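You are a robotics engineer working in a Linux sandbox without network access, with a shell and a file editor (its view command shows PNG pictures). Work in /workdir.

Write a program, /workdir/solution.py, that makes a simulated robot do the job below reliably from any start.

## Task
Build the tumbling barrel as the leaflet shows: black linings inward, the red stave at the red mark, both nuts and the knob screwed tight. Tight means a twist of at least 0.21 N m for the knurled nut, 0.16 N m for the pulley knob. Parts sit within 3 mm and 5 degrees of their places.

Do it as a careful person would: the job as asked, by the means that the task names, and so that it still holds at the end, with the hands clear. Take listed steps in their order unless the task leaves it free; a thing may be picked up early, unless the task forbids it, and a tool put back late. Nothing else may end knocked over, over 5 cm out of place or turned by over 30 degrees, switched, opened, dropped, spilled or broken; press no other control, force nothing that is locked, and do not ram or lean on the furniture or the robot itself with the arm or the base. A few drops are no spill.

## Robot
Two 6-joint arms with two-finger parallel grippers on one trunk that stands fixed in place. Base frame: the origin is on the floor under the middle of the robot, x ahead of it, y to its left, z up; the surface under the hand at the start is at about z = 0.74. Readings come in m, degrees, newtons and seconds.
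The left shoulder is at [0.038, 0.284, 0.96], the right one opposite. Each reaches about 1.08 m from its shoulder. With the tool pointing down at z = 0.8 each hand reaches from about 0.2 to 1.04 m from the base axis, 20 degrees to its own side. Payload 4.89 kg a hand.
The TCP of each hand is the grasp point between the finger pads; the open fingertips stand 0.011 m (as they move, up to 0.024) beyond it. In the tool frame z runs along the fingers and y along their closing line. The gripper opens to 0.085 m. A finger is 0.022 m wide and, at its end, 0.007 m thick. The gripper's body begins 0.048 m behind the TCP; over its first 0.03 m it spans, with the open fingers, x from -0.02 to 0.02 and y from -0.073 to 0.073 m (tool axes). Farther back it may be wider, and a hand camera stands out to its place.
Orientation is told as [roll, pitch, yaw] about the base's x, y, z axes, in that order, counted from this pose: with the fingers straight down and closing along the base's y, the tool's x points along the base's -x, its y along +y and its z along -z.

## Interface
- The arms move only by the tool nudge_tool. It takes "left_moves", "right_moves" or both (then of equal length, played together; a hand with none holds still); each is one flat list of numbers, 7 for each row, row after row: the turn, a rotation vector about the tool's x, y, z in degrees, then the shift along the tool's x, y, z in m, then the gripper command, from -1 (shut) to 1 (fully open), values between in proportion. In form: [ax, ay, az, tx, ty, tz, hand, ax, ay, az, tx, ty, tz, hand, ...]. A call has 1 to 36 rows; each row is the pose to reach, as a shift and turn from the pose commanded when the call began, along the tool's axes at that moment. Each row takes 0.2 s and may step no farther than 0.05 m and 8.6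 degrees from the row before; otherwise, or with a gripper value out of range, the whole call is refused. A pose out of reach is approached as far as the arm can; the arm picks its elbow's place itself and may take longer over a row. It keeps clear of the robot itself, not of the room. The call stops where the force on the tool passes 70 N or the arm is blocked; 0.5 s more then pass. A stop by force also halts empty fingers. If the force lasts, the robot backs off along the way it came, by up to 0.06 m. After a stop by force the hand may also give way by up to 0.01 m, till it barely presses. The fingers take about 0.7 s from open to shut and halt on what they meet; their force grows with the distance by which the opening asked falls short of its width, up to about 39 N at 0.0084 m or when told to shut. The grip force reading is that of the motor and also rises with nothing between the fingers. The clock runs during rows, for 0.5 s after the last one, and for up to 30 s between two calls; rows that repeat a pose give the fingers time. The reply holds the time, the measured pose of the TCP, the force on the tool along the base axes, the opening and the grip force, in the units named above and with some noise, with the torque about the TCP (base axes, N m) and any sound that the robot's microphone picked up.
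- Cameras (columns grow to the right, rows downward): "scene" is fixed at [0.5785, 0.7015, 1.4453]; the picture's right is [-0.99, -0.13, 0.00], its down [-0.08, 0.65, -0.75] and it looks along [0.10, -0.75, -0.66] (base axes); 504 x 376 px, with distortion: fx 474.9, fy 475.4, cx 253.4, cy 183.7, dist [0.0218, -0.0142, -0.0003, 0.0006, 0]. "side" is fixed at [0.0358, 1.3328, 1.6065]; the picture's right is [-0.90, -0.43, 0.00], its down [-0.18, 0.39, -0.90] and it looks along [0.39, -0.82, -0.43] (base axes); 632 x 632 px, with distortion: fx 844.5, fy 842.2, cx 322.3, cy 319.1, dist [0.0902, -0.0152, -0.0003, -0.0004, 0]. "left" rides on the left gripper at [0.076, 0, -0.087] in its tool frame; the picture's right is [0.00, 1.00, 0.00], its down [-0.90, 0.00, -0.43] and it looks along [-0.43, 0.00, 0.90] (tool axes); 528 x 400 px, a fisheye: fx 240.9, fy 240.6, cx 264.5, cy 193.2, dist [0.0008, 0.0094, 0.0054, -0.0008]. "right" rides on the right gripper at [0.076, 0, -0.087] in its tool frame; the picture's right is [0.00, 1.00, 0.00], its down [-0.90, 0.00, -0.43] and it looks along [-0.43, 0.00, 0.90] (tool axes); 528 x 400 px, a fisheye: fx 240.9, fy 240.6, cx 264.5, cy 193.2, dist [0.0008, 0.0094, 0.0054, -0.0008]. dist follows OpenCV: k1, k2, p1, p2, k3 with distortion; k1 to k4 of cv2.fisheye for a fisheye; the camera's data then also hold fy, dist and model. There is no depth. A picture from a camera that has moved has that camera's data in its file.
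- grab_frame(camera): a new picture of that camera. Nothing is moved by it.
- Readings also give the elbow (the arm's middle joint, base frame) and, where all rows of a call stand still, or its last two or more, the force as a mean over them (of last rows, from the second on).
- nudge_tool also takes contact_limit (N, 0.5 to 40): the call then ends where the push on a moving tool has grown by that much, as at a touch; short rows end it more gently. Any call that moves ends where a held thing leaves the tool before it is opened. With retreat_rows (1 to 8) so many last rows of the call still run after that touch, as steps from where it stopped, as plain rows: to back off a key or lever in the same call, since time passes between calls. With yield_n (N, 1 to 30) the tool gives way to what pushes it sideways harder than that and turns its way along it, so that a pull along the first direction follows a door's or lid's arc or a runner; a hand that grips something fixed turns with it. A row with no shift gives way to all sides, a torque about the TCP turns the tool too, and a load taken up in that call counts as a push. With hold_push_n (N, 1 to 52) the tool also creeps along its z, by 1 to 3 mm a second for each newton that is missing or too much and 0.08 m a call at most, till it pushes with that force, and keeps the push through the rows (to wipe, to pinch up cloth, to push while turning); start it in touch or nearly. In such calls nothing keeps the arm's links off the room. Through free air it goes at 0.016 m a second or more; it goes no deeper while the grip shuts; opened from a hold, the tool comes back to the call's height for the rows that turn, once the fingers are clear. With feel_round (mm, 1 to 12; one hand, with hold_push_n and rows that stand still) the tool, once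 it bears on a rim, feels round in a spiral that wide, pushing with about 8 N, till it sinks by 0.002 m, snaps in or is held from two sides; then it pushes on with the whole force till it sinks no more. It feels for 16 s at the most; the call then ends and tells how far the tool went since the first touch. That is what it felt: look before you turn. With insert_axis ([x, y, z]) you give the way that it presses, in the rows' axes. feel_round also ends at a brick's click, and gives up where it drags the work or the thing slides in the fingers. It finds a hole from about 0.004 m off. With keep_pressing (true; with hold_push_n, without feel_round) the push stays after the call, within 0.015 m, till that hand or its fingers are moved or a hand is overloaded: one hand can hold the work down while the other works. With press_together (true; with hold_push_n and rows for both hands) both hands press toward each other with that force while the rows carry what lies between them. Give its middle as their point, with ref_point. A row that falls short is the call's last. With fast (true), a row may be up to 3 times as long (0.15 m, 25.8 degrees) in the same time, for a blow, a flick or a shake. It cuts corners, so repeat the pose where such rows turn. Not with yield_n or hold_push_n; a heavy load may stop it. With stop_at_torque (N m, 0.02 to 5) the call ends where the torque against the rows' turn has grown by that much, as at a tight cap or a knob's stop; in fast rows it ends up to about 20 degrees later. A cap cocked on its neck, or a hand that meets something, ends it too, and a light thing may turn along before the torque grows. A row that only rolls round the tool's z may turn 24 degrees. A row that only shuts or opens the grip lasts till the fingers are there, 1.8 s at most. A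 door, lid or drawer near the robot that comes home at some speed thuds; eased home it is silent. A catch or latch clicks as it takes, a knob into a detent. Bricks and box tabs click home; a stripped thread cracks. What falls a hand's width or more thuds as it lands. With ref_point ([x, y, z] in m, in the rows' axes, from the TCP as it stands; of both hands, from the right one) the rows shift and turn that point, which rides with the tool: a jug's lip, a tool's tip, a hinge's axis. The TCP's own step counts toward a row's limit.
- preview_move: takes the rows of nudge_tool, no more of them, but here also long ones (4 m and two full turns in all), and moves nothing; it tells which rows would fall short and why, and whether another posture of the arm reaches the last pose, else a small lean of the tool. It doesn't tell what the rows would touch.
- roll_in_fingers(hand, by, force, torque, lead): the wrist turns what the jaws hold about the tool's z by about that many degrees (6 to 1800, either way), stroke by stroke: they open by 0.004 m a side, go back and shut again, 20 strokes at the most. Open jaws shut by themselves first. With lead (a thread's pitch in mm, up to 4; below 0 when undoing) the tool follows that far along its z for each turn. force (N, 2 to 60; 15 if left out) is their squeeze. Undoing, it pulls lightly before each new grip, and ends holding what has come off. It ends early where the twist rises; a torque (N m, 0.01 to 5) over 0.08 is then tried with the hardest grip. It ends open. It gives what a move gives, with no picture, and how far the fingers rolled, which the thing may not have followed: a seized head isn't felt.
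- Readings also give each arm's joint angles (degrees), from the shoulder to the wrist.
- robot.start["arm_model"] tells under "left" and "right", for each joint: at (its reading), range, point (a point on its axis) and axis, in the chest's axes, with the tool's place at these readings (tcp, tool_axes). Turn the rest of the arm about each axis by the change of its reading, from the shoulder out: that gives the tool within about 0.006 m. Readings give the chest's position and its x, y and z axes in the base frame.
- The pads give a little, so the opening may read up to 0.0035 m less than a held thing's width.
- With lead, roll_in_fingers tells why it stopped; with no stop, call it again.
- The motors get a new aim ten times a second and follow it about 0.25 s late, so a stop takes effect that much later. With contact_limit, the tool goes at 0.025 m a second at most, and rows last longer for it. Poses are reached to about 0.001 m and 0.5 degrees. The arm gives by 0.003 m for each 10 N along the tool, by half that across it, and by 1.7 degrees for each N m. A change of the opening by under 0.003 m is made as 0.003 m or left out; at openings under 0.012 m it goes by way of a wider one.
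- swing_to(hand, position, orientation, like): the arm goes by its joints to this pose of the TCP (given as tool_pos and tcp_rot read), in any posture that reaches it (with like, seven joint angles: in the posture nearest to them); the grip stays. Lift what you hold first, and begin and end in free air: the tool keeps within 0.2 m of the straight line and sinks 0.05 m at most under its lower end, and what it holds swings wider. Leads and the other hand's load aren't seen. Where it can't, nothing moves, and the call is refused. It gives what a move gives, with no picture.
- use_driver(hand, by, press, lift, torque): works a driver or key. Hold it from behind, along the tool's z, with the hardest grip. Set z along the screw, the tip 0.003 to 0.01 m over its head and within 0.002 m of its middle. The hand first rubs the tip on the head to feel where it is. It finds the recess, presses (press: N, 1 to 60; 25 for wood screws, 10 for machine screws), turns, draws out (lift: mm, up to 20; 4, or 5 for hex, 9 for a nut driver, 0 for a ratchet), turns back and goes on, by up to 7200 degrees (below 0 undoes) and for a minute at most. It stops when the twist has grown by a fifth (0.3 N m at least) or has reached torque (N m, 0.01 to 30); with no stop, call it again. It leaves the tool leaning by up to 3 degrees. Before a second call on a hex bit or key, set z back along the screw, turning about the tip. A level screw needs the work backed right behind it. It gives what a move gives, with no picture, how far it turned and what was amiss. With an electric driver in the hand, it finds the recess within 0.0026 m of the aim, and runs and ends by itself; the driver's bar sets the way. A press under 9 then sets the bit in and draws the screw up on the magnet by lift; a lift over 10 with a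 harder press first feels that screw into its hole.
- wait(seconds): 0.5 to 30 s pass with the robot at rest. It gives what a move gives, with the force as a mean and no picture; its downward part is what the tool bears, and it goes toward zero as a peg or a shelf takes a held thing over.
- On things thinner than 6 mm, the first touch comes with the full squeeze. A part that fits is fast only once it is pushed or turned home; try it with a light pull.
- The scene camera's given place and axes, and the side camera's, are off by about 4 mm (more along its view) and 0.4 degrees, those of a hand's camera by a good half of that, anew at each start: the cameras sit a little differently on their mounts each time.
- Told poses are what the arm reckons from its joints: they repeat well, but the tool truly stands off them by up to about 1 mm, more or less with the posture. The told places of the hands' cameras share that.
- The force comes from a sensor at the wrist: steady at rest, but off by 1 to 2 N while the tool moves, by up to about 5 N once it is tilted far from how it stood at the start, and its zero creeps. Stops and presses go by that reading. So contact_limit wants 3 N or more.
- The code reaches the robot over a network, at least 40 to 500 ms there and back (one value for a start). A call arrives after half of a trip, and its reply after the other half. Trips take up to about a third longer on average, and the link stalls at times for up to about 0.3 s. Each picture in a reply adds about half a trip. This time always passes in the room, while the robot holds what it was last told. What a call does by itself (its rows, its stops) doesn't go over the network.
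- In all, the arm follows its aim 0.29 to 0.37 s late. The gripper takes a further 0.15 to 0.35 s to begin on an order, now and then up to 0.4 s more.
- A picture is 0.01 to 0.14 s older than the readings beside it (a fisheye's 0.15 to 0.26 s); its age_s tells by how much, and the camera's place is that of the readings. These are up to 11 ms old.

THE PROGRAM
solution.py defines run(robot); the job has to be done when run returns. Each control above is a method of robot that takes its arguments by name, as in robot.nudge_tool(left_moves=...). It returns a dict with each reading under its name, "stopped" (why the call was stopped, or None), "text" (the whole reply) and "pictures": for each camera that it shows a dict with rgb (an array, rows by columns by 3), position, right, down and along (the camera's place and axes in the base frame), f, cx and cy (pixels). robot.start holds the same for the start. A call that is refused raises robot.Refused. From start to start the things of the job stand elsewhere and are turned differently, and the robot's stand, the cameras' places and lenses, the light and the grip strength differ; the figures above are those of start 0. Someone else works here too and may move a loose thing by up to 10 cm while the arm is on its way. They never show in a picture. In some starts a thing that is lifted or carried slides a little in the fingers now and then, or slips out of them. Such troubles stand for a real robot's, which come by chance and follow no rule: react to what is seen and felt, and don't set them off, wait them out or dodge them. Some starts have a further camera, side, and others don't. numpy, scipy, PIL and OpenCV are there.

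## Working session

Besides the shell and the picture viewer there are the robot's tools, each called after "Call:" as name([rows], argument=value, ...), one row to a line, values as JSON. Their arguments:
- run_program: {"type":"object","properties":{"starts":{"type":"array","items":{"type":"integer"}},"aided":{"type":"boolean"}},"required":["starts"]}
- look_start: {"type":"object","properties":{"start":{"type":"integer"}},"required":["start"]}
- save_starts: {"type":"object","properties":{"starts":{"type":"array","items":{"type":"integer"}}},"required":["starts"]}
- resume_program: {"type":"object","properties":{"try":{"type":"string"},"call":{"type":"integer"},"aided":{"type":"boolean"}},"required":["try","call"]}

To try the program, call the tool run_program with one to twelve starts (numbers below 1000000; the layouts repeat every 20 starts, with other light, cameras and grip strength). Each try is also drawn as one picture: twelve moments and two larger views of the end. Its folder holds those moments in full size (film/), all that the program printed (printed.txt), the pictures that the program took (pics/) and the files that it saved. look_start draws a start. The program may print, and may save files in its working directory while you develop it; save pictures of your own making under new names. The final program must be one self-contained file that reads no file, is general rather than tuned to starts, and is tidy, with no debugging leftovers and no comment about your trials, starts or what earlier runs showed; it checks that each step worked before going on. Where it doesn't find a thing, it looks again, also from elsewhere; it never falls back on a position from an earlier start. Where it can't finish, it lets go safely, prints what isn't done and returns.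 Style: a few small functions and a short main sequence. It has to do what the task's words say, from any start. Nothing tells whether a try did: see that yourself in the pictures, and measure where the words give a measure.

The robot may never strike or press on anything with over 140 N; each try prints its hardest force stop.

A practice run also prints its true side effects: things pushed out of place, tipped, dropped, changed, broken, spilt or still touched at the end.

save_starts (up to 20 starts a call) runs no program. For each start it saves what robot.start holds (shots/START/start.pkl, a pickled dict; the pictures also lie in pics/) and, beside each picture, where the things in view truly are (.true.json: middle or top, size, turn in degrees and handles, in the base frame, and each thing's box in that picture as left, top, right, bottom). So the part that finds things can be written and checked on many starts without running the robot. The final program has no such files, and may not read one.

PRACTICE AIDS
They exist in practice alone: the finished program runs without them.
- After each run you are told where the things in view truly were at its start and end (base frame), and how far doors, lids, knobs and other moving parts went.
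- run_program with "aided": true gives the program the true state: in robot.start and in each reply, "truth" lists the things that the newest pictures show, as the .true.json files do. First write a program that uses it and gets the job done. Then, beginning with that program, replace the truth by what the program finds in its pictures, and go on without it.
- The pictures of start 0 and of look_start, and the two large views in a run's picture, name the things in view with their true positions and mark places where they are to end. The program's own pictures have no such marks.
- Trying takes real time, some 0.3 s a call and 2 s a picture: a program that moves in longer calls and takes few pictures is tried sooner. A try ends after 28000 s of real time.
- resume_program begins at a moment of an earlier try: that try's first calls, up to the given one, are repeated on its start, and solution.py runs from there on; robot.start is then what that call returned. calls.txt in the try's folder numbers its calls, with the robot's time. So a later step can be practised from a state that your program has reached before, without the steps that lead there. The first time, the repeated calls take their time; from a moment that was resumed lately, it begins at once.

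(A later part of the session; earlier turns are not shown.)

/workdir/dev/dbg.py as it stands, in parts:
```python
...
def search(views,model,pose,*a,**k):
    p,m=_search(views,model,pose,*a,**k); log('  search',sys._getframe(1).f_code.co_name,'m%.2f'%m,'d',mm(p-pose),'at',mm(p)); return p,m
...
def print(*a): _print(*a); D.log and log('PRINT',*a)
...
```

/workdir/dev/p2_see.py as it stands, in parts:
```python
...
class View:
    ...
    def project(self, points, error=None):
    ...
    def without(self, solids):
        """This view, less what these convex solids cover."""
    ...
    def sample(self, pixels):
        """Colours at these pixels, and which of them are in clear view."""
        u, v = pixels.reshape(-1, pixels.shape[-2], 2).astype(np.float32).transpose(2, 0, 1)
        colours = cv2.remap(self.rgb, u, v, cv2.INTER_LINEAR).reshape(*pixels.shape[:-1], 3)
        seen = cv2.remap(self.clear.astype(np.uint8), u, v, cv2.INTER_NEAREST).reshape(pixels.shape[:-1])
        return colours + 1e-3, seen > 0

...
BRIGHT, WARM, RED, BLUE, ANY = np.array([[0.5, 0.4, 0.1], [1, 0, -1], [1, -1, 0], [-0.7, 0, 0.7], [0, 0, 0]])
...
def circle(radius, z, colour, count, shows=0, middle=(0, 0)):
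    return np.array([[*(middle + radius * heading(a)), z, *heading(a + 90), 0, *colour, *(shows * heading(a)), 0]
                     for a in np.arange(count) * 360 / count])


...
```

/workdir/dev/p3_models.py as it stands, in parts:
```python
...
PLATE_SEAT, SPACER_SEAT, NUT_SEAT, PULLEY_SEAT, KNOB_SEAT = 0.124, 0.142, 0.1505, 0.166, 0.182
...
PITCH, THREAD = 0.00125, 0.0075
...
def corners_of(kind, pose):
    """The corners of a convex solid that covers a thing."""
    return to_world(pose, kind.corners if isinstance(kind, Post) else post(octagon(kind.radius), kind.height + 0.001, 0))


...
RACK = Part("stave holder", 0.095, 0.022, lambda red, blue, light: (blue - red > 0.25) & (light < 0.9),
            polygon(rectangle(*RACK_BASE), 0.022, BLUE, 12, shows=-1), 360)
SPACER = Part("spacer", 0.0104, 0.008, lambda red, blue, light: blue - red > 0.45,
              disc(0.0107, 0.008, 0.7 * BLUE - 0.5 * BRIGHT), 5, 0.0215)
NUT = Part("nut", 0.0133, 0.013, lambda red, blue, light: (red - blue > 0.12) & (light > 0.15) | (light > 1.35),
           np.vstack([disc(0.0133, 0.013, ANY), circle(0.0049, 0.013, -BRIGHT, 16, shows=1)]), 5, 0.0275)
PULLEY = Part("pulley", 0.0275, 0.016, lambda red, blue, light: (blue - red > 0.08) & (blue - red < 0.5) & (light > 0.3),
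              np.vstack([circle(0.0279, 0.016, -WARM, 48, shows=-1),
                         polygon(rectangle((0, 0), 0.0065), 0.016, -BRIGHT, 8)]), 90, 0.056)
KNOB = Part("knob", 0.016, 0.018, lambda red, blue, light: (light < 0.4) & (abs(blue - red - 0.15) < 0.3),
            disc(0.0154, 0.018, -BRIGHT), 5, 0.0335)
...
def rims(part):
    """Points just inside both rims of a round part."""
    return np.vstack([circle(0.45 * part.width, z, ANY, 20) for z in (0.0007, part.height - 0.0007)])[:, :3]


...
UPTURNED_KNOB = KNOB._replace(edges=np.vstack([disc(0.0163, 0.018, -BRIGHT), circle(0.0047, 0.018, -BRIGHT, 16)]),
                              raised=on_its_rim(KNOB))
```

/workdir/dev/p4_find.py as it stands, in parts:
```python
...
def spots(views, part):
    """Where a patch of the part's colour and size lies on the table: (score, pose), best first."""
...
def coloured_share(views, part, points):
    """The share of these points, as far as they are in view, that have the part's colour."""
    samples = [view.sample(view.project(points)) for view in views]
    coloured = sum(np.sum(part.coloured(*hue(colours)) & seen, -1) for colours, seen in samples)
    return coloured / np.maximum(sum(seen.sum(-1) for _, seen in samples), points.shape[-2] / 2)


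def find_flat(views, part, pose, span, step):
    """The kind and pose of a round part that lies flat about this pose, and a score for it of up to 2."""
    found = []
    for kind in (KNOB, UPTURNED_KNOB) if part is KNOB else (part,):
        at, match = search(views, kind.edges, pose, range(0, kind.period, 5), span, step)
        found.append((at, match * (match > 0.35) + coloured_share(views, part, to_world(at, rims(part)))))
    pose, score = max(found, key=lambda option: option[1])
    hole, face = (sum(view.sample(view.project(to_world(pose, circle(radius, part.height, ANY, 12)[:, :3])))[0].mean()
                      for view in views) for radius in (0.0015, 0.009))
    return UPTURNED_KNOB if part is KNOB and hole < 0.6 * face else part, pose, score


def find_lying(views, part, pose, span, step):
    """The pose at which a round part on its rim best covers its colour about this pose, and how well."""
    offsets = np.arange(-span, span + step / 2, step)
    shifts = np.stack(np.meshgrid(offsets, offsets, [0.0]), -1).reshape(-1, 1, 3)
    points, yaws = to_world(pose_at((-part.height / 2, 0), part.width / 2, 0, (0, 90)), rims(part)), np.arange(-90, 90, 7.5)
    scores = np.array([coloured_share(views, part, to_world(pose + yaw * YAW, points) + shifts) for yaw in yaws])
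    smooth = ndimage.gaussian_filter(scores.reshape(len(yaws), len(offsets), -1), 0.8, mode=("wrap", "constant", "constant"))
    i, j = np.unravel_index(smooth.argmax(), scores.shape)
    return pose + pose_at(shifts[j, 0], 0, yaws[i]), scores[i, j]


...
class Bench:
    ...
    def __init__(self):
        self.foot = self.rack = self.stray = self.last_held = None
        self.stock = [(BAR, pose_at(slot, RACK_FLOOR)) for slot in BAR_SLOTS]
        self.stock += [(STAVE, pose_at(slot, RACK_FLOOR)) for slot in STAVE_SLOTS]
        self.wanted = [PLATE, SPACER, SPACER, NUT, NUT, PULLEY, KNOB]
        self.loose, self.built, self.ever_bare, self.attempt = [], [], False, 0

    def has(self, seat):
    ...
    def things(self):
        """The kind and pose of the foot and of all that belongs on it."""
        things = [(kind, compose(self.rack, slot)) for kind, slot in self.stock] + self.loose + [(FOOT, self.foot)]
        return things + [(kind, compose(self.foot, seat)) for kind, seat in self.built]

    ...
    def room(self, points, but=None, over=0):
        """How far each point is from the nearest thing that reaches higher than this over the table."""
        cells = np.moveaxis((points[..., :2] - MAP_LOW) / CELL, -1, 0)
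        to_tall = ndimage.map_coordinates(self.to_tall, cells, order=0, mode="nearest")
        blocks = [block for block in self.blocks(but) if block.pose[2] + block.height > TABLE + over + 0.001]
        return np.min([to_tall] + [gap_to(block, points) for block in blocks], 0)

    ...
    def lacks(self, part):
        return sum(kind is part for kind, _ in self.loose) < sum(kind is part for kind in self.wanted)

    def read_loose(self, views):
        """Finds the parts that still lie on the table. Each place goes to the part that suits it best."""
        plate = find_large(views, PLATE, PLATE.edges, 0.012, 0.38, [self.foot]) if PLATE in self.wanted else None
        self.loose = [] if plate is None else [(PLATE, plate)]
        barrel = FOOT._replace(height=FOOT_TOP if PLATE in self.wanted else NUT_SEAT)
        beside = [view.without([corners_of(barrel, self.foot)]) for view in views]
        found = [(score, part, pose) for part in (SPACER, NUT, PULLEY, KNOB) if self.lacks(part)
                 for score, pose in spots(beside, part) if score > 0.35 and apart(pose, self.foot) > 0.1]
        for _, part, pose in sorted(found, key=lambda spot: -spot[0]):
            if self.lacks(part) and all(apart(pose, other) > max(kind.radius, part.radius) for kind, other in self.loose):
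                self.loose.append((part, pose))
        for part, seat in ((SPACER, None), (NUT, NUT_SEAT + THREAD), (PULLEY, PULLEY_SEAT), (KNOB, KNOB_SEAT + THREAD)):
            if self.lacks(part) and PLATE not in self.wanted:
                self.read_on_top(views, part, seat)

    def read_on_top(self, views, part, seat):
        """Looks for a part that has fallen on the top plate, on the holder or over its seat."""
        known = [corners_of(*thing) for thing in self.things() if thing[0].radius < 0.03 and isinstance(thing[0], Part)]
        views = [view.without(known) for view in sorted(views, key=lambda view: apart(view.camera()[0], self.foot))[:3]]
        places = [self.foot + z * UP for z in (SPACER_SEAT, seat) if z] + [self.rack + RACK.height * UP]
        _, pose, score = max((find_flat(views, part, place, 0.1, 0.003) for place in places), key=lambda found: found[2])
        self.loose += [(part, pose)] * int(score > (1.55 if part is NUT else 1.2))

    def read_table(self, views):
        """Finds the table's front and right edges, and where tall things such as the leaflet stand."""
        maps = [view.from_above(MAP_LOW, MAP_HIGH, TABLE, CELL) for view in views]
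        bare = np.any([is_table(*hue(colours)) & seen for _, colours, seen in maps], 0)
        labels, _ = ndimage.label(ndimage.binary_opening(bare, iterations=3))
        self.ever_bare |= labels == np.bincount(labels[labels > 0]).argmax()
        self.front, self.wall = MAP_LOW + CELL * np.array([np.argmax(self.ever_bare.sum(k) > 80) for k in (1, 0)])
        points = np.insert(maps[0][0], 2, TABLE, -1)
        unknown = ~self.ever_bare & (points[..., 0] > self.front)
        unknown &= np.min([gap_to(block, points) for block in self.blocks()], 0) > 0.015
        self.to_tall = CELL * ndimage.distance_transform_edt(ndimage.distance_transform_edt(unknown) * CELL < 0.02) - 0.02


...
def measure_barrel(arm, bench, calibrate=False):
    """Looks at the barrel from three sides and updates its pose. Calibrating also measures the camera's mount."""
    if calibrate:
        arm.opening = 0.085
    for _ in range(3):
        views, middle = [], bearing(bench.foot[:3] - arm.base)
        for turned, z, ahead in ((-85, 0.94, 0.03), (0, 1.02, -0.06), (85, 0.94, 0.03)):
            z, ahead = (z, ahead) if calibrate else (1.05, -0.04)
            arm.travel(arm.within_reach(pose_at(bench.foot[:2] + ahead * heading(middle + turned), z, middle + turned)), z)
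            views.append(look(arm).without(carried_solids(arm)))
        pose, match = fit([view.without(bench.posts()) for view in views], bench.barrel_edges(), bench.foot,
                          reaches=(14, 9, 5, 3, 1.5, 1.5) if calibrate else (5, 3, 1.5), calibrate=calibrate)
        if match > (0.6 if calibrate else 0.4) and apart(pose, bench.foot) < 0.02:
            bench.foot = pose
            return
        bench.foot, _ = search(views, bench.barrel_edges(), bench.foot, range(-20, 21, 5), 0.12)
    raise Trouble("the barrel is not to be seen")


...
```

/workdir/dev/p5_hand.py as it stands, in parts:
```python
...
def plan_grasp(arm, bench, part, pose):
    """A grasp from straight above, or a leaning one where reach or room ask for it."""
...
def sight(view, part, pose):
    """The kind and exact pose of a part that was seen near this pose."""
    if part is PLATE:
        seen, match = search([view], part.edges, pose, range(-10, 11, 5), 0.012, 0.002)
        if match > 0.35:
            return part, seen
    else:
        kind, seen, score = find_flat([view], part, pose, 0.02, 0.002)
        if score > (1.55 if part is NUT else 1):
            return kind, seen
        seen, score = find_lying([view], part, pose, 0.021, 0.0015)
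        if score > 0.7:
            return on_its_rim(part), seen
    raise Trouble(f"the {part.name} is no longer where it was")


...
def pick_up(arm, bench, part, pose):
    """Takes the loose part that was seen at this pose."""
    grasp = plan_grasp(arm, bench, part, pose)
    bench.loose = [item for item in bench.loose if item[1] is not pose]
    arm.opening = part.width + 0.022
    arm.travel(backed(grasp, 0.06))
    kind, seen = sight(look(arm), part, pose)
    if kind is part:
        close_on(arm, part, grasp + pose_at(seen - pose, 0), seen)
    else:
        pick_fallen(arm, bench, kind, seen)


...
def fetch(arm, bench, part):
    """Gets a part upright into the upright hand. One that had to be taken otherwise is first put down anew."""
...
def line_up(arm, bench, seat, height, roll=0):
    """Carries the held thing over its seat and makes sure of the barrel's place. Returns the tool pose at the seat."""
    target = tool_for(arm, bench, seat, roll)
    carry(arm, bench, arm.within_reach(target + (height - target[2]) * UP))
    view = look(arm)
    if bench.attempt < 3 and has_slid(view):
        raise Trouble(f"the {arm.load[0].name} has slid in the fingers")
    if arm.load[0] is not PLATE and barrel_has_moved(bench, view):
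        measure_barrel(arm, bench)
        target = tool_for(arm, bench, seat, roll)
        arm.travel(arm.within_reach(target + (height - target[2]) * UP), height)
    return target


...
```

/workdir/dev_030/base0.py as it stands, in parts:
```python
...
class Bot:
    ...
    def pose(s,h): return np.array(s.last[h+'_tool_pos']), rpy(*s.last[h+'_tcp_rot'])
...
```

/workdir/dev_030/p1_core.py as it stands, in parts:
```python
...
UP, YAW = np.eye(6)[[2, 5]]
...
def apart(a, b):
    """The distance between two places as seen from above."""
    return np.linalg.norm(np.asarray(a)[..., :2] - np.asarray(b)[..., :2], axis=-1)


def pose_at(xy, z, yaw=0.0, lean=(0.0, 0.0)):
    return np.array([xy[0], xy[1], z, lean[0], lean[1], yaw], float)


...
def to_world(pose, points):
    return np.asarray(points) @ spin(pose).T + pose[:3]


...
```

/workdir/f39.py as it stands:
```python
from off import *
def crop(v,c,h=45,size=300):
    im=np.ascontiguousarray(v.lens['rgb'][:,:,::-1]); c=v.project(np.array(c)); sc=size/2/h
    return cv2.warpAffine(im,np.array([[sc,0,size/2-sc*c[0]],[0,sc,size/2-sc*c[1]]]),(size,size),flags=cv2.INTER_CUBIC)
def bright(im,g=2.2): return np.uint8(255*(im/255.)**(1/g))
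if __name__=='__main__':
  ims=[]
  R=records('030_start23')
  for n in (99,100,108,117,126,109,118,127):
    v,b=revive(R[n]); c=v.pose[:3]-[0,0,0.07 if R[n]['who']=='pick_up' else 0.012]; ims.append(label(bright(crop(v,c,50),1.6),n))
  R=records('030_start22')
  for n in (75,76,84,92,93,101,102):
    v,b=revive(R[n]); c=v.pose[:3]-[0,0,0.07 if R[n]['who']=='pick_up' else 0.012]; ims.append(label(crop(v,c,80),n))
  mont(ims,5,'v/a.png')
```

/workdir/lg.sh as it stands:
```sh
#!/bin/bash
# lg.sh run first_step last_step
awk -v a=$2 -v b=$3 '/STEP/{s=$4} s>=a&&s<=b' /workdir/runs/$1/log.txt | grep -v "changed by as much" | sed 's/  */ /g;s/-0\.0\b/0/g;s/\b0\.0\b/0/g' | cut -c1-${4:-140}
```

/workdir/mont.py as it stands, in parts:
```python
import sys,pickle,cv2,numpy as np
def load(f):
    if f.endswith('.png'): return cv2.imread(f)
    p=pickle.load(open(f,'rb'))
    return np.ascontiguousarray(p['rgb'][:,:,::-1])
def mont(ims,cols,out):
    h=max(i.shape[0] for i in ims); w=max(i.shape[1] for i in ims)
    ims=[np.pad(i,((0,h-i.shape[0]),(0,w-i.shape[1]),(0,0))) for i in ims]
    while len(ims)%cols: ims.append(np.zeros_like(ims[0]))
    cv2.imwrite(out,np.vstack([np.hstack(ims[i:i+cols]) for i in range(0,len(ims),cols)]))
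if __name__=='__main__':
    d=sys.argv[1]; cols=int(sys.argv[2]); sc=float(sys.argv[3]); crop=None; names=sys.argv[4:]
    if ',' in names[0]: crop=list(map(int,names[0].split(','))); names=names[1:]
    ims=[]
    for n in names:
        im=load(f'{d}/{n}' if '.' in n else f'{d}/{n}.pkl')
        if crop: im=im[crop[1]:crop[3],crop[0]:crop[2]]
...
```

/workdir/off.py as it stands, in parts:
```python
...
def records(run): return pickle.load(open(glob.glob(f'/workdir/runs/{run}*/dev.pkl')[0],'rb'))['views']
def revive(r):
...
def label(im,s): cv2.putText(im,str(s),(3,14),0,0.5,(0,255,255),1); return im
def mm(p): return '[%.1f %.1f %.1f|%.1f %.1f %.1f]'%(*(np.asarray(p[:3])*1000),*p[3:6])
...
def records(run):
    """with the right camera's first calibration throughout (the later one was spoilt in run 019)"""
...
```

Call:
resume_program(try="030_start25", call=339, aided=true)

```text
start 25: the program ran to its end; ended at 1729 s after 603 calls; force stops 0; side effects: none; picture: runs/032_start25/film.png
truly, at the start (base frame, m): barrel foot middle [0.607, 0.003, 0.824], turned -93.0 degrees; barrel stave middle [0.563, 0.249, 0.806], turned 113.0 degrees; barrel stave middle [0.609, 0.269, 0.806], turned 113.0 degrees; barrel stave middle [0.655, 0.289, 0.806], turned 113.0 degrees; barrel stave middle [0.701, 0.308, 0.806], turned 113.0 degrees; red hatch stave middle [0.595, 0.176, 0.806], turned 113.0 degrees; barrel stave middle [0.641, 0.195, 0.806], turned 113.0 degrees; barrel stave middle [0.687, 0.215, 0.806], turned 113.0 degrees; barrel stave middle [0.733, 0.235, 0.806], turned 113.0 degrees; lifter bar middle [0.57, 0.323, 0.8], turned -67.0 degrees; lifter bar middle [0.643, 0.354, 0.8], turned -67.0 degrees; barrel top plate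 middle [0.669, -0.254, 0.776], turned -110.0 degrees; nylon spacer middle [0.768, 0.085, 0.744], turned -141.0 degrees; nylon spacer middle [0.407, 0.027, 0.744], turned -179.0 degrees; belt pulley middle [0.559, -0.456, 0.748], turned 29.0 degrees; knurled nut middle [0.462, -0.158, 0.746], turned -72.0 degrees
truly, at the end (base frame, m): barrel foot middle [0.607, 0.003, 0.824], turned -93.0 degrees; barrel stave middle [0.634, 0.06, 0.812], turned -26.0 degrees; barrel stave middle [0.586, 0.062, 0.812], turned 19.0 degrees; barrel stave middle [0.551, 0.029, 0.812], turned 64.0 degrees; red hatch stave middle [0.548, -0.018, 0.812], turned 109.0 degrees; barrel stave middle [0.581, -0.054, 0.812], turned 154.0 degrees; barrel stave middle [0.629, -0.057, 0.812], turned -161.0 degrees; barrel stave middle [0.666, 0.024, 0.812], turned -71.0 degrees; barrel top plate middle [0.608, 0.002, 0.9], turned -93.0 degrees; nylon spacer middle [0.603, -0.083, 0.886], turned -26.0 degrees; nylon spacer middle [0.612, 0.087, 0.886], turned 110.0 degrees; belt pulley middle [0.559, -0.456, 0.748], turned 29.0 degrees; knurled nut middle [0.612, 0.087, 0.898], turned 109.0 degrees; knurled nut middle [0.578, -0.016, 0.89], turned 152.0 degrees; pulley knob middle [0.648, -0.508, 0.75], turned -98.0 degrees; short post middle [0.48, 0.525, 0.769], turned -90.0 degrees
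Trouble with the spacer: test rim.
Trouble with the spacer: the spacer has slid in the fingers.
Trouble with the spacer: the spacer has slid in the fingers.
Trouble with the spacer: test drop.
Trouble with the nut: test drop.
Trouble with the nut: the nut is no longer where it was.
Trouble with the nut: there is no room to take the nut.
Trouble with the nut: there is no room to take the nut.
Trouble with the nut: there is no room to take the nut.
Trouble with the nut: there is no room to take the nut.
Trouble with the nut: there is no room to take the nut.
Trouble with the nut: there is no room to take the nut.
Trouble with the nut: there is no room to take the nut.
Not done: the nut, tightening the nut, tightening the nut, tightening the nut, tightening the nut, tightening the nut, the pulley, the knob, tightening the knob, tightening the knob, clearing the right hand.
calls 942 t 1728.6 views 100
```

```bash
cd /workdir && ./lg.sh 032_start25 15 18 130 | grep -v "overview\|measure_barrel\|turn yaw\|search find_flat\|recover\|free_spot\|-> None" | head -110
```

```text
339 0 STEP 15 the spacer
339 0 plan_grasp -> [405.0 27.5 764.9|0 0 40.0]
342 661 look 0 pick_up [404.6 27.8 824.6|-0.1 -0.2 40.0] 
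342 661 find_flat spacer 1.97 [408.1 27.0 740.0|0 0 0]
344 665 feel close_on [0 0.6 -0.3|-0.1 -0.2 0] F [-0.3 -0.5 -0.2] w 0.0432
345 667 grip 0.0216 F [-0.3 -0.4 -0.1] 27.3
349 679 feel set_aside [0 0.1 6.0|-0.1 -0.2 -0.3] F [ 0.4 -0.2 0.8] w 0.0216
354 690 feel close_on [-0.4 -0.3 0.3|0 0.2 0.1] F [-1.4 -2.5 0.1] w 0.0396
355 692 grip 0.0221 F [-1.2 -2.5 0.2] 26.6
359 705 feel set_aside [-0.1 -0.4 8.4|0 0 0.1] F [0.7 2.1 0.4] w 0.0221
361 708 PRINT Trouble with the spacer: test rim.
392 757 loose nut[ 453. -388.] nut[ 465. -158.] spacer[768. 85.] pulley[ 560. -455.] knob[ 650. -508.] spacer[ 595. -240.]
392 757 plan_grasp -> [595.0 -240.0 764.9|0 0 0]
395 764 look 8 pick_up [594.8 -240.7 825.2|0 0.1 0.2] 
395 764 find_flat spacer 1.20 [599.5 -236.5 740.0|0 0 0]
397 768 feel close_on [0.1 -0.4 0.4|0 0.1 0.2] F [-0.2 -0.9 -0.2] w 0.0439
398 770 grip 0.0211 F [-0.4 -0.8 -0.2] 27.4
404 782 look 9 line_up [612.7 85.8 999.8|0 0 32.3] held truth off [-2.7 0.8 6.5] tilt 90
404 782 fit has_slid m0.42 d [3.2 0 0|0 0 0] 
404 782 PRINT Trouble with the spacer: the spacer has slid in the fingers.
409 796 feel set_aside [-0.3 -0.3 5.9|0 0 0.2] F [-0.5 -0.7 0.3] w 0.0211
445 852 loose nut[ 453. -388.] nut[ 465. -158.] spacer[768. 85.] pulley[ 560. -455.] knob[ 650. -508.] spacer[493. 145.]
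445 852 plan_grasp -> [492.5 145.0 764.9|0 0 0]
448 859 look 17 pick_up [492.9 145.0 825.3|-0.1 0.1 -0.3] 
448 859 find_flat spacer 0.87 [494.1 140.4 740.0|0 0 0]
448 859 find_lying 1.00 [492.5 143.5 740.0|0 0 75.0]
451 868 feel close_on [0.2 0 0.6|0 0 -0.5] F [ 0.1 -0.4 -0.2] w 0.04
452 869 grip 0.0216 F [ 0. -0.7 0. ] 26.6
459 888 feel set_aside [0.7 -0.4 5.6|-0.2 0.1 -0.1] F [0.1 0.3 0. ] w 0.0211
461 891 plan_grasp -> [592.5 -236.5 764.9|0 0 9.9]
466 898 look 18 pick_up [592.7 -237.4 825.1|0.1 0 9.7] 
466 898 find_flat spacer 1.12 [593.4 -239.8 740.0|0 0 -0.1]
468 901 feel close_on [0.5 -0.5 0.3|0.1 0.1 -0.2] F [ 0.6 -0.5 -0.1] w 0.0432
469 903 grip 0.0228 F [ 0.9 -0.5 0.2] 26.1
475 915 look 19 line_up [613.6 86.1 1000.5|0.3 -0.2 31.3] held truth off [-1.6 -0.2 7.7] tilt 90
475 915 fit has_slid m0.32 d [5.1 0 0|0 0 0] 
475 915 PRINT Trouble with the spacer: the spacer has slid in the fingers.
482 931 feel set_aside [-0.1 0.3 5.7|0.2 0.1 -0.3] F [0. 0.2 0.6] w 0.0228
512 978 loose nut[ 453. -388.] nut[ 465. -158.] pulley[ 560. -455.] spacer[768. 85.] knob[ 650. -508.] spacer[493. 165.]
512 978 plan_grasp -> [492.5 165.0 764.9|0 0 40.0]
517 987 look 27 pick_up [492.6 165.1 824.9|0.1 -0.2 40.3] 
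517 987 find_flat spacer 0.94 [498.8 161.9 740.0|0 0 0]
517 987 find_lying 0.93 [495.5 160.5 740.0|0 0 -22.5]
520 997 feel close_on [-0.4 -0.5 -0.1|0 -0.2 0.3] F [0.8 0.3 0. ] w 0.04
521 999 grip 0.0216 F [0.5 0.1 0. ] 26.5
525 1012 feel set_aside [-0.5 0 15.1|0 -0.1 0.3] F [-0.2 3.3 -0.7] w 0.0216
527 1014 plan_grasp -> [484.7 165.0 764.9|0 0 45.2]
530 1020 look 28 pick_up [485.4 164.3 825.0|0.2 0.1 45.3] 
530 1020 find_flat spacer 2.00 [485.6 164.1 740.0|0 0 45.2]
532 1024 feel close_on [0.7 -0.2 -0.2|0.1 0.1 0.1] F [ 0.4 -0.6 0.2] w 0.0437
533 1026 grip 0.0216 F [ 0.7 -0.6 0.1] 26.5
539 1036 look 29 line_up [613.1 86.5 1000.3|0 -0.1 31.9] held truth off [-0.8 0.2 0.5] tilt 0
539 1036 fit barrel_has_moved m0.77 d [0.3 0.2 0|0 0 -0.4] 
544 1046 feel press_home [0.1 0.8 3.8|0 0 -0.1] F [0.4 0.3 1.7] w 0.0216
546 1048 STEP 16 the spacer
546 1048 plan_grasp -> [767.5 85.0 764.9|0 0 -30.0]
551 1056 look 30 pick_up [767.7 85.9 824.6|0.1 0.3 -29.8] 
551 1056 find_flat spacer 2.00 [768.3 84.1 740.0|0 0 0]
553 1060 feel close_on [0.2 0.2 -0.6|0.1 0.3 0.2] F [ 0.4 -0.8 -0.3] w 0.0437
554 1062 grip 0.0216 F [ 0.5 -0.4 -0.4] 27.1
557 1069 SOUND heard: thud
557 1069 DROP spacer [695.1 9.6 925.0|-0.1 0.2 19.9]
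557 1069 PRINT Trouble with the spacer: test drop.
588 1118 loose nut[ 453. -388.] spacer[770. 37.] nut[ 465. -158.] pulley[ 560. -455.] knob[ 650. -508.]
588 1118 plan_grasp -> [770.0 37.5 764.9|0 0 -40.0]
593 1128 look 38 pick_up [769.6 36.7 824.4|0.2 -0.3 -40.1] 
593 1128 find_flat spacer 2.00 [769.4 36.9 740.0|0 0 0]
595 1132 feel close_on [-0.2 -1.0 -0.4|0.2 -0.3 -0.1] F [-0.3 -1.2 -0.4] w 0.0432
596 1134 grip 0.0216 F [-0.5 -0.7 -0.3] 26.8
602 1147 look 39 line_up [603.8 -83.1 999.1|-0.2 -0.2 22.2] held truth off [-0.3 0.5 0.5] tilt 1
602 1147 fit has_slid m0.99 d [0.4 0 0|0 0 0] 
602 1147 fit barrel_has_moved m0.61 d [-0.2 0.6 0|0 0 0.5] 
605 1155 feel press_home [-0.2 0.5 4.0|0.1 -0.2 0.1] F [-0.1 -0.6 0. ] w 0.0216
607 1157 STEP 17 the nut
607 1157 plan_grasp -> [452.5 -387.5 764.8|0 0 -20.0]
612 1165 look 40 pick_up [452.8 -387.0 825.2|-0.1 -0.2 -20.1] 
612 1165 find_flat nut 1.90 [451.6 -387.2 740.0|0 0 0]
614 1169 feel close_on [0.6 -0.4 -0.3|0 -0.1 -0.1] F [-0.2 -0.9 -0.3] w 0.0496
615 1170 grip 0.0281 F [-1. 0.1 2.6] 26.4
619 1189 DROP nut [584.3 5.9 985.0|0 0.2 177.4]
619 1189 PRINT Trouble with the nut: test drop.
651 1243 loose nut[ 465. -158.] pulley[ 560. -455.] knob[ 650. -508.] nut[955. -3.]
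651 1243 plan_grasp -> [465.0 -157.5 764.8|0 0 20.0]
654 1249 look 48 pick_up [464.5 -157.5 824.5|-0.1 0.1 20.0] 
654 1249 find_flat nut 0.00 [465.1 -162.6 740.0|0 0 0]
654 1249 find_lying 0.00 [444.0 -178.5 740.0|0 0 -90.0]
654 1249 PRINT Trouble with the nut: the nut is no longer where it was.
685 1299 loose nut[ 458. -230.] pulley[ 560. -455.] knob[ 650. -508.] nut[958. -3.]
685 1299 plan_grasp -> [457.5 -230.0 764.8|0 0 10.0]
690 1308 look 56 pick_up [456.9 -229.6 825.5|0 -0.1 9.7] 
690 1308 find_flat nut 1.88 [457.8 -230.1 740.0|0 0 0]
692 1312 feel close_on [-0.2 0.4 0.4|0 -0.1 -0.3] F [-0.2 -0.1 -0.5] w 0.0492
693 1314 grip 0.0271 F [-0.2 -0.2 -0.6] 26.7
700 1333 look 57 line_up [613.1 87.0 1000.0|0 0.2 182.0] held truth off [-0.1 -0. -0.3] tilt 0
700 1333 fit has_slid m0.72 d [0.1 0 0|0 0 0] 
700 1333 fit barrel_has_moved m0.72 d [-0.5 -0.2 0|0 0 0.3] 
703 1339 feel press_home [0.2 0.6 4.5|0 0.1 0.1] F [ 0.5 0.5 -0.3] w 0.0271
708 1351 grip 0.0276 F [0.2 0.9 0.2] 27.1
713 1363 grip 0.0281 F [-2.3 0.6 -0.8] 27.0
720 1377 grip 0.0271 F [ 0.3 -3.8 -0.9] 26.7
725 1388 grip 0.0276 F [-0.2 -1.1 -0.3] 26.8
730 1400 grip 0.0281 F [ 0.8 -1.6 0.1] 26.9
733 1406 STEP 18 the nut
733 1406 TROUBLE in plan_grasp there is no room to take the nut
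733 1406 PRINT Trouble with the nut: there is no room to take the nut.
766 1456 loose pulley[ 560. -455.] knob[ 653. -508.] nut[955. -3.]
766 1456 TROUBLE in plan_grasp there is no room to take the nut
766 1456 PRINT Trouble with the nut: there is no room to take the nut.
801 1509 loose pulley[ 560. -455.] knob[ 650. -508.] nut[955. -5.]
801 1509 TROUBLE in plan_grasp there is no room to take the nut
```

```bash
cd /workdir && cat > f43.py <<'E'
from off import *
import off,time
from f39 import crop
R=records('032_start25'); ims=[]
for n in (44,45,46,47):
    v,b=revive(R[n]); ims.append(label(crop(v,[.607,.003,.885],130,390),n))
V=[revive(R[n])[0] for n in (44,45,46,47)]; b=revive(R[47])[1]
_f=off.find_flat
def ff(*a):
    t=time.time(); r=_f(*a); print(a[1].name,mm(r[1]),'%.2f'%r[2],'%.1fs'%(time.time()-t)); return r
off.find_flat=ff
for part,seat in ((NUT,NUT_SEAT+THREAD),(SPACER,None),(PULLEY,PULLEY_SEAT),(KNOB,KNOB_SEAT+THREAD)): b.read_on_top(V,part,seat)
for n in (8,17,18,27):
    v,b=revive(R[n]); ims.append(label(crop(v,v.pose[:3]-[0,0,.075],40,390),n))
mont(ims,4,'v/a.png')
E
python3 f43.py
```

```text
nut [594.9 0.1 882.0|0.0 0.0 267.1] 1.20 0.2s
nut [572.7 -31.1 898.0|0.0 0.0 267.1] 1.45 0.2s
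nut [687.7 188.2 762.0|0.0 0.0 23.4] 0.03 0.2s
spacer [609.1 -13.9 882.0|0.0 0.0 267.1] 0.41 0.2s
spacer [698.9 322.1 762.0|0.0 0.0 23.4] 0.49 0.2s
pulley [612.5 1.7 882.0|0.0 0.0 356.5] 0.67 1.8s
pulley [600.0 1.3 906.0|0.0 0.0 363.0] 0.23 1.7s
pulley [685.8 185.9 762.0|0.0 0.0 119.3] 0.65 1.8s
knob [710.2 -55.7 882.0|0.0 0.0 267.1] 0.00 0.5s
knob [591.8 -13.2 929.5|0.0 0.0 267.1] 0.41 0.5s
knob [693.5 213.3 762.0|0.0 0.0 23.4] 0.09 0.5s
```

View /workdir/v/a.png

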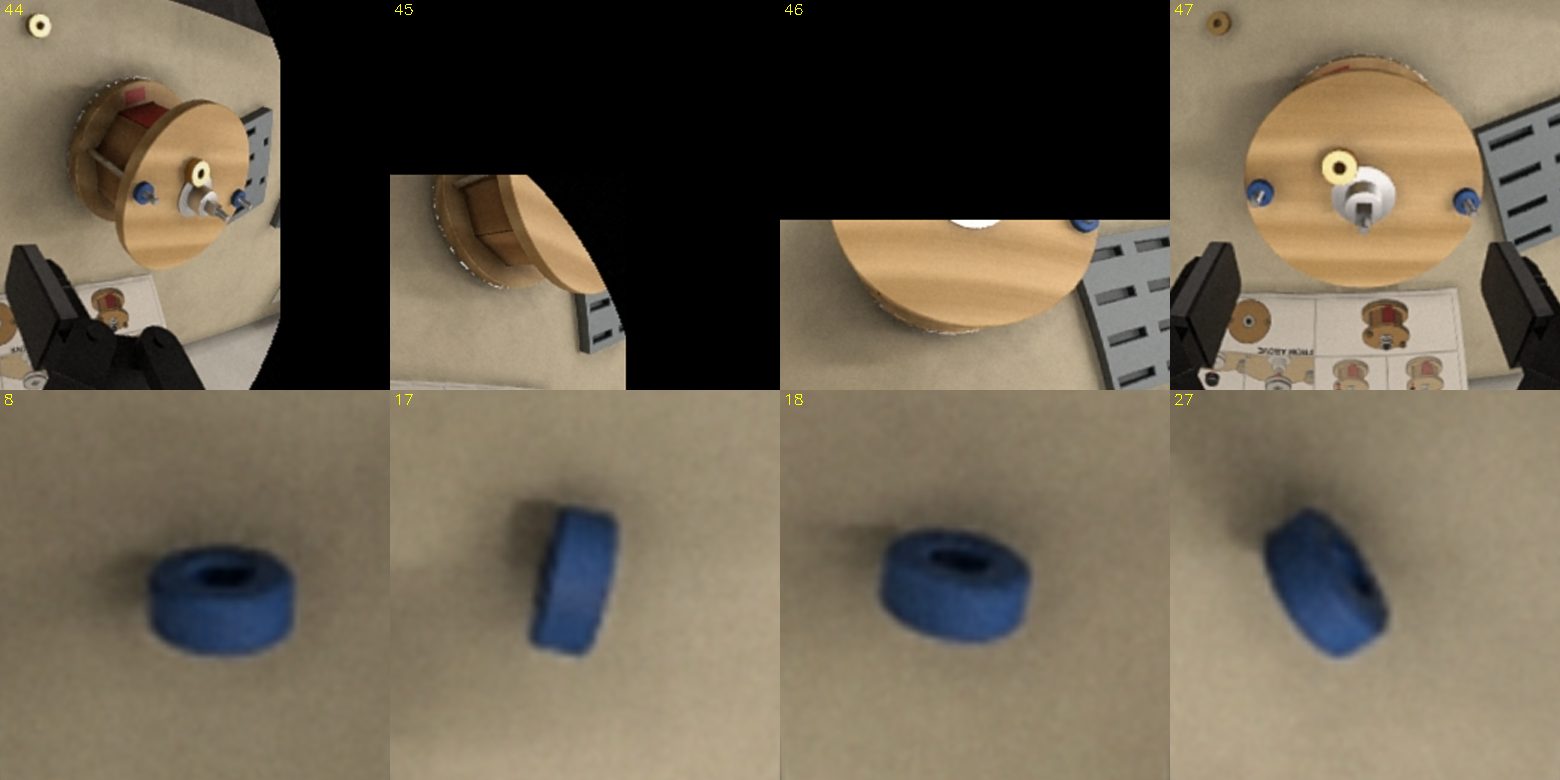

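```bash
cd /workdir && python3 - <<'E'
def sub(f,a,b):
    s=open(f).read(); assert s.count(a)==1,(f,a,s.count(a)); open(f,'w').write(s.replace(a,b))
def between(f,a,b,new):
    s=open(f).read(); i=s.index(a); j=s.index(b,i); open(f,'w').write(s[:i]+new+s[j:])
f='dev/p4_find.py'
between(f,"def find_flat(","def find_lying(",'''def find_flat(views, part, pose, span, step, free=(0, 1)):
    """The kind and pose of a round part that lies flat about this pose, and by how much it passes as such."""
    found = []
    for kind in (KNOB, UPTURNED_KNOB) if part is KNOB else (part,):
        at, match = search(views, kind.edges, pose, range(0, kind.period, 5), span, step, free)
        found.append((at, min(match + 0.15 * (part is KNOB) - 0.6, coloured_share(views, part, to_world(at, rims(part))) - 0.15)))
    pose, margin = max(found, key=lambda option: option[1])
    hole, face = (sum(view.sample(view.project(to_world(pose, circle(radius, part.height, ANY, 12)[:, :3])))[0].mean()
                      for view in views) for radius in (0.0015, 0.009))
    return UPTURNED_KNOB if part is KNOB and hole < 0.6 * face else part, pose, margin


''')
sub(f,"""        self.loose, self.built, self.ever_bare, self.attempt = [], [], False, 0
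""","""        self.loose, self.built, self.tried, self.attempt = [], [], [], 0
        self.ever_bare, self.to_tall = False, np.ones((1, 1))
""")
between(f,"        found = [(score, part, pose) for part in (SPACER","    def read_table(",'''        found = [(score * 0.7 ** sum(apart(pose, place) < 0.015 for place in self.tried), part, pose)
                 for part in (SPACER, NUT, PULLEY, KNOB) if self.lacks(part) for score, pose in spots(beside, part)
                 if score > 0.35 and apart(pose, self.foot) > 0.1 and self.room(pose[None, :3], over=np.inf) > 0]
        for _, part, pose in sorted(found, key=lambda spot: -spot[0]):
            if self.lacks(part) and all(apart(pose, other) > max(kind.radius, part.radius) for kind, other in self.loose):
                self.loose.append((part, pose))

    def read_on_top(self, views, part, seat_height):
        """Looks for a part that has fallen on the top plate, on the holder or over its seat."""
        known = [corners_of(kind, pose) for kind, pose in self.things() if isinstance(kind, Part) and kind.radius < 0.03]
        views = [view.without(known) for view in views]
        levels = self.foot + SPACER_SEAT * UP, self.foot + seat_height * UP, self.rack + RACK.height * UP
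        _, pose, margin = max((find_flat(views, part, level, 0.1, 0.003, (0, 1, 2, 3, 4)) for level in levels),
                              key=lambda found: found[2])
        if margin > -0.05:
            self.loose.append((part, pose if np.linalg.norm(pose[3:5]) > 6 else pose_at(pose, pose[2], pose[5])))

''')
sub(f,'''    """Looks at the barrel from three sides and updates its pose. Calibrating also measures the camera's mount."""''',
'''    """Updates the barrel's pose from three views, and returns them. Calibrating also measures the camera's mount."""''')
sub(f,"""            bench.foot = pose
            return
""","""            bench.foot = pose
            return views
""")
f='dev/p5_hand.py'
sub(f,"""        kind, seen, score = find_flat([view], part, pose, 0.02, 0.002)
        if score > (1.55 if part is NUT else 1):
""","""        kind, seen, margin = find_flat([view], part, pose, 0.02, 0.002)
        if margin > 0:
""")
sub(f,"""    grasp = plan_grasp(arm, bench, part, pose)
    bench.loose =""","""    bench.tried.append(pose)
    grasp = plan_grasp(arm, bench, part, pose)
    bench.loose =""")
f='dev/p6_steps.py'
sub(f,"""        measure_barrel(arm, bench)
    fetch(arm""","""        measure_barrel(arm, bench)
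    elif bench.attempt:
        bench.read_on_top(measure_barrel(arm, bench), part, seat[2] + thread)
    fetch(arm""")
E
cat > f43.py <<'E'
# read_on_top on stored measure_barrel view triples
from off import *
import off,time
_f=off.find_flat; L=[]
def ff(*a):
    r=_f(*a); L.append(r); return r
off.find_flat=ff
for a in sys.argv[1:]:
    run,n=a.split(':'); R=records(run); n=int(n); assert R[n]['who']=='measure_barrel'
    V=[revive(R[k])[0] for k in range(n,n+3)]; b=revive(R[n+2])[1]; b.loose=[x for x in b.loose if x[1][2]<0.75]
    for part,seat in ((NUT,NUT_SEAT+THREAD),(SPACER,SPACER_SEAT),(PULLEY,PULLEY_SEAT),(KNOB,KNOB_SEAT+THREAD)):
        if not any(k is part for k in b.wanted): continue
        L.clear(); b.read_on_top(V,part,seat); print(a,part.name,' '.join('%.2f'%r[2] for r in L),mm(max(L,key=lambda r:r[2])[1]))
E
python3 f43.py 032_start25:41 032_start25:49 032_start25:31 030_start23:101 030_start23:80
```

```text
032_start25:41 nut 0.18 0.18 -0.15 [579.6 -16.3 885.4|1.0 -6.4 267.2]
032_start25:41 pulley -0.19 -0.20 0.04 [572.2 316.0 749.6|-10.3 -9.2 108.0]
032_start25:41 knob -0.14 -0.10 0.01 [731.6 211.4 767.6|-50.5 51.1 23.4]
032_start25:49 nut 0.18 0.17 -0.15 [579.8 -16.0 885.3|2.2 -6.5 267.1]
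032_start25:49 pulley -0.15 -0.21 0.03 [572.3 321.3 747.3|-4.1 -9.5 102.2]
032_start25:49 knob -0.15 -0.12 -0.07 [738.2 177.4 755.6|-49.0 -24.6 23.4]
032_start25:31 nut -0.09 -0.17 -0.15 [609.7 -0.8 889.1|-9.0 -4.1 266.9]
032_start25:31 spacer -0.15 -0.15 -0.15 [627.8 15.6 873.5|49.3 -50.5 266.9]
032_start25:31 pulley -0.22 -0.33 0.03 [572.9 321.7 745.8|-8.1 -13.2 104.3]
032_start25:31 knob -0.15 -0.12 0.20 [734.4 224.9 760.9|-17.8 43.7 23.4]
030_start23:101 knob -0.15 -0.15 -0.06 [683.2 173.0 747.8|14.2 0.6 353.1]
030_start23:80 nut -0.08 -0.15 -0.15 [722.1 1.5 881.3|24.2 10.4 278.2]
030_start23:80 pulley -0.08 -0.31 0.03 [699.7 233.1 747.1|-0.1 -17.9 439.8]
030_start23:80 knob -0.15 -0.17 -0.02 [681.6 175.3 764.3|58.5 27.9 353.1]
```

```bash
cd /workdir; ls; wc -l dev/p[0-9]_*.py; cat mk.sh; cat dev/dbg.py
```

```text
cal0.pkl
dev
dev_019
dev_022
dev_030
dev_old
f1.py
f10.py
f11.py
f12.py
f13.py
f14.py
f15.py
f16.py
f17.py
f18.py
f19.py
f2.py
f20.py
f21.py
f22.py
f23.py
f3.py
f30.py
f31.py
f32.py
f33.py
f34.py
f35.py
f36.py
f37.py
f38.py
f39.py
f4.py
f40.py
f41.py
f42.py
f43.py
f5.py
f6.py
f7.py
f8.py
f9.py
fitdev.py
geo.py
lay.py
lg.sh
mk.sh
mont.py
moves.py
off.py
pics
runs
shots
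solution.py
start0
truth.py
turns.sh
v
  204 dev/p1_core.py
  213 dev/p2_see.py
  120 dev/p3_models.py
  418 dev/p4_find.py
  338 dev/p5_hand.py
  203 dev/p6_steps.py
 1496 total
#!/bin/bash
# mk.sh [resume_dir step] [stop_after]
cd /workdir
( cat dev/p[0-9]_*.py dev/dbg.py; echo "RESUME=(${1:+\"$1\"}${1:-None} ,${2:-0})" | sed 's/"\([^"]*\)"[^ ]* /"\1"/'; echo "STOP_AFTER=${3:-99}" ) > solution.py
tail -2 solution.py; python3 -m pyflakes solution.py 2>/dev/null | grep -v redefinition; python3 -c "import solution"
if [ -n "$1" ]; then python3 -c "
import pickle;print('call',pickle.load(open('runs/$1/dev.pkl','rb'))['states'][$2]['calls'])"; fi


# ---- development only
import pickle, time, sys, io, traceback
np.set_printoptions(suppress=True,precision=4,linewidth=170)
KINDS={k.name:k for k in (FOOT,PLATE,RACK,SPACER,NUT,PULLEY,KNOB,STAVE,BAR)}
class D: log=None; views=[]; calls=0; t=0; truth=None; bench=None; step=''; states={}; arms=None
def mm(p): return '[%.1f %.1f %.1f|%.1f %.1f %.1f]'%(*(np.asarray(p[:3])*1000),*p[3:6])
def log(*a): D.log.write('%d %.0f '%(D.calls,D.t)+' '.join(map(str,a))+'\n'); D.log.flush()
def freeze(x):
    if isinstance(x,(Part,Post)): return ('KIND',x.name)
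    if isinstance(x,(list,tuple)): return type(x)(freeze(y) for y in x)
    if isinstance(x,dict): return {k:freeze(v) for k,v in x.items()}
    return x.copy() if isinstance(x,np.ndarray) else x
def thaw(x):
    if isinstance(x,tuple) and len(x)==2 and isinstance(x[0],str) and x[0]=='KIND': return KINDS[x[1]]
    if isinstance(x,(list,tuple)): return type(x)(thaw(y) for y in x)
    if isinstance(x,dict): return {k:thaw(v) for k,v in x.items()}
    return x
class Spy:
    def __init__(s,r): s.r=r; s.start=r.start; s.Refused=r.Refused
    def __getattr__(s,n):
        f=getattr(s.r,n)
        def g(**k):
            r=D.last=f(**k); D.calls+=1; D.t=r.get('t',D.t)
            if 'truth' in r and n=='grab_frame': T=r['truth']; D.truth=T['things'] if isinstance(T,dict) else T
            if r.get('stopped') and 'changed by as much' not in r['stopped'] and 'torque grew' not in r['stopped']: log('   STOP',r['stopped'][:200])
            snd={k:v for k,v in r.items() if 'sound' in k or 'hear' in k}
            for line in r.get('text','').split('\n'):
                if any(w in line for w in ('sound','hear','thud','click','crack')): log('   SOUND',line[:150])
            return r
        return g
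_look=look
def look(arm):
    v=_look(arm); who=sys._getframe(1).f_code.co_name; b=D.bench
    lens={k:x for k,x in v.lens.items() if k!='rgb'}
    D.views.append(dict(n=len(D.views),call=D.calls,t=D.t,who=who,step=D.step,side=arm.side,pose=arm.pose,width=arm.width,err=arm.camera_error,tint=arm.tint,lens=lens,
        png=cv2.imencode('.png',v.lens['rgb'])[1].tobytes(),load=freeze(arm.load),truth=D.truth,bench=freeze({k:x for k,x in b.__dict__.items() if k not in('ever_bare','to_tall')})))
    s=''
    if arm.load is not None and D.truth:
        kind,held=arm.load; h={'top plate':.072,'knob':.02}.get(kind.name,kind.height)
        c=to_world(compose(arm.pose,held),[0,0,h/2]); key={'pulley':'belt'}.get(kind.name,kind.name)
        T=[t for t in D.truth if key in t['name'] and 'holder' not in t['name']]
        if T:
            t=min(T,key=lambda t:np.linalg.norm(t['centre']-c)); s='held truth off %s tilt %s'%((((t['centre']-c)@spin(arm.pose))*1000).round(1),t['tilt'])
    log(' look',len(D.views)-1,who,mm(arm.pose),s); return v
_fit=fit
def fit(views,model,pose,*a,**k):
    p,m=_fit(views,model,pose,*a,**k); who=sys._getframe(1).f_code.co_name
    if who!='<genexpr>': log('  fit',who,'m%.2f'%m,'d',mm(p-pose),'' if not k.get('calibrate') else 'cam '+mm(views[0].arm.camera_error)+' at '+mm(p))
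    return p,m
_search=search
def search(views,model,pose,*a,**k):
    p,m=_search(views,model,pose,*a,**k); log('  search',sys._getframe(1).f_code.co_name,'m%.2f'%m,'d',mm(p-pose),'at',mm(p)); return p,m
_feel=Arm.feel
def feel(s,*a,**k):
    pose=a[-1]; r=_feel(s,*a,**k); log('  feel',sys._getframe(1).f_code.co_name,mm(s.pose-pose),'F',s.force,'w',s.width); return r
Arm.feel=feel
_play=Arm.play
def play(s,poses,**k):
    r=_play(s,poses,**k); who=sys._getframe(1).f_code.co_name
    if who=='roll_down': log('   turn yaw %.0f z %.1f T %.2f%s F'%(s.pose[5],s.pose[2]*1000,s.twist,'!' if r else ''),s.force,s.width)
    if who=='grip' and s.opening==0: log('  grip',s.width,'F',s.force,D.last[s.side+'_gripper_force'])
    return r
Arm.play=play
def traced(name):
    f=globals()[name]
    def g(*a,**k):
        try: r=f(*a,**k)
        except Trouble as e: log('  TROUBLE in',name,e); raise
        log('  '+name,'->',mm(r) if isinstance(r,np.ndarray) and len(r)==6 else r); return r
    globals()[name]=g
for _n in ('find_post','top_grasp','pick_fallen','set_aside','plan_grasp','free_spot','slide_foot','recover','read_staves'): traced(_n)
_find_flat=find_flat
def find_flat(*a):
    r=_find_flat(*a); log('  find_flat',r[0].name,'UPTURNED' if r[0].raised else '','%.2f'%r[2],mm(r[1])); return r
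_find_lying=find_lying
def find_lying(*a):
    r=_find_lying(*a); log('  find_lying','%.2f'%r[1],mm(r[0])); return r
_read_loose=Bench.read_loose
def read_loose(s,v): _read_loose(s,v); log('  loose',*[k.name+str((p[:2]*1000).round()) for k,p in s.loose])
Bench.read_loose=read_loose
_print=print
def print(*a): _print(*a); D.log and log('PRINT',*a)
_rs=read_staves
def read_staves(arm,b): _rs(arm,b); log('  staves',[(round(s[0]*1000),round(s[1]*1000),round(s[5])) for k,s in b.stock[2:]])
_carry=carry_out
def carry_out(step,bench):
    i=D.index=D.index+1
    if i<RESUME[1]: return True
    if i>STOP_AFTER: raise KeyboardInterrupt
    D.bench=bench; D.step='%d %s'%(i,step[0]); log('STEP',D.step)
    D.states[i]=freeze(dict(calls=D.calls,bench=bench.__dict__,arms=[{k:v for k,v in a.__dict__.items() if k!='robot'} for a in D.arms]))
    return _carry(step,bench)
_plan=plan
def plan(left,right,bench):
    D.arms=left,right; steps=_plan(left,right,bench)
    if RESUME[0]:
        st=thaw(pickle.load(open('/workdir/runs/%s/dev.pkl'%RESUME[0],'rb'))['states'][RESUME[1]]); D.calls=st['calls']
        bench.__dict__.update(st['bench'])
        for a,d in zip(D.arms,st['arms']): a.__dict__.update(d)
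    return steps
_run=run
def run(robot):
    D.log=open('log.txt','w'); D.views=[]; D.states={}; D.calls=0; D.index=-1; D.truth=None
    try: _run(Spy(robot))
    except KeyboardInterrupt: print('dev stop')
    except Exception: print(traceback.format_exc()[-900:])
    finally: pickle.dump(dict(views=D.views,states=D.states),open('dev.pkl','wb')); print('calls',D.calls,'t',D.t,'views',len(D.views))
```

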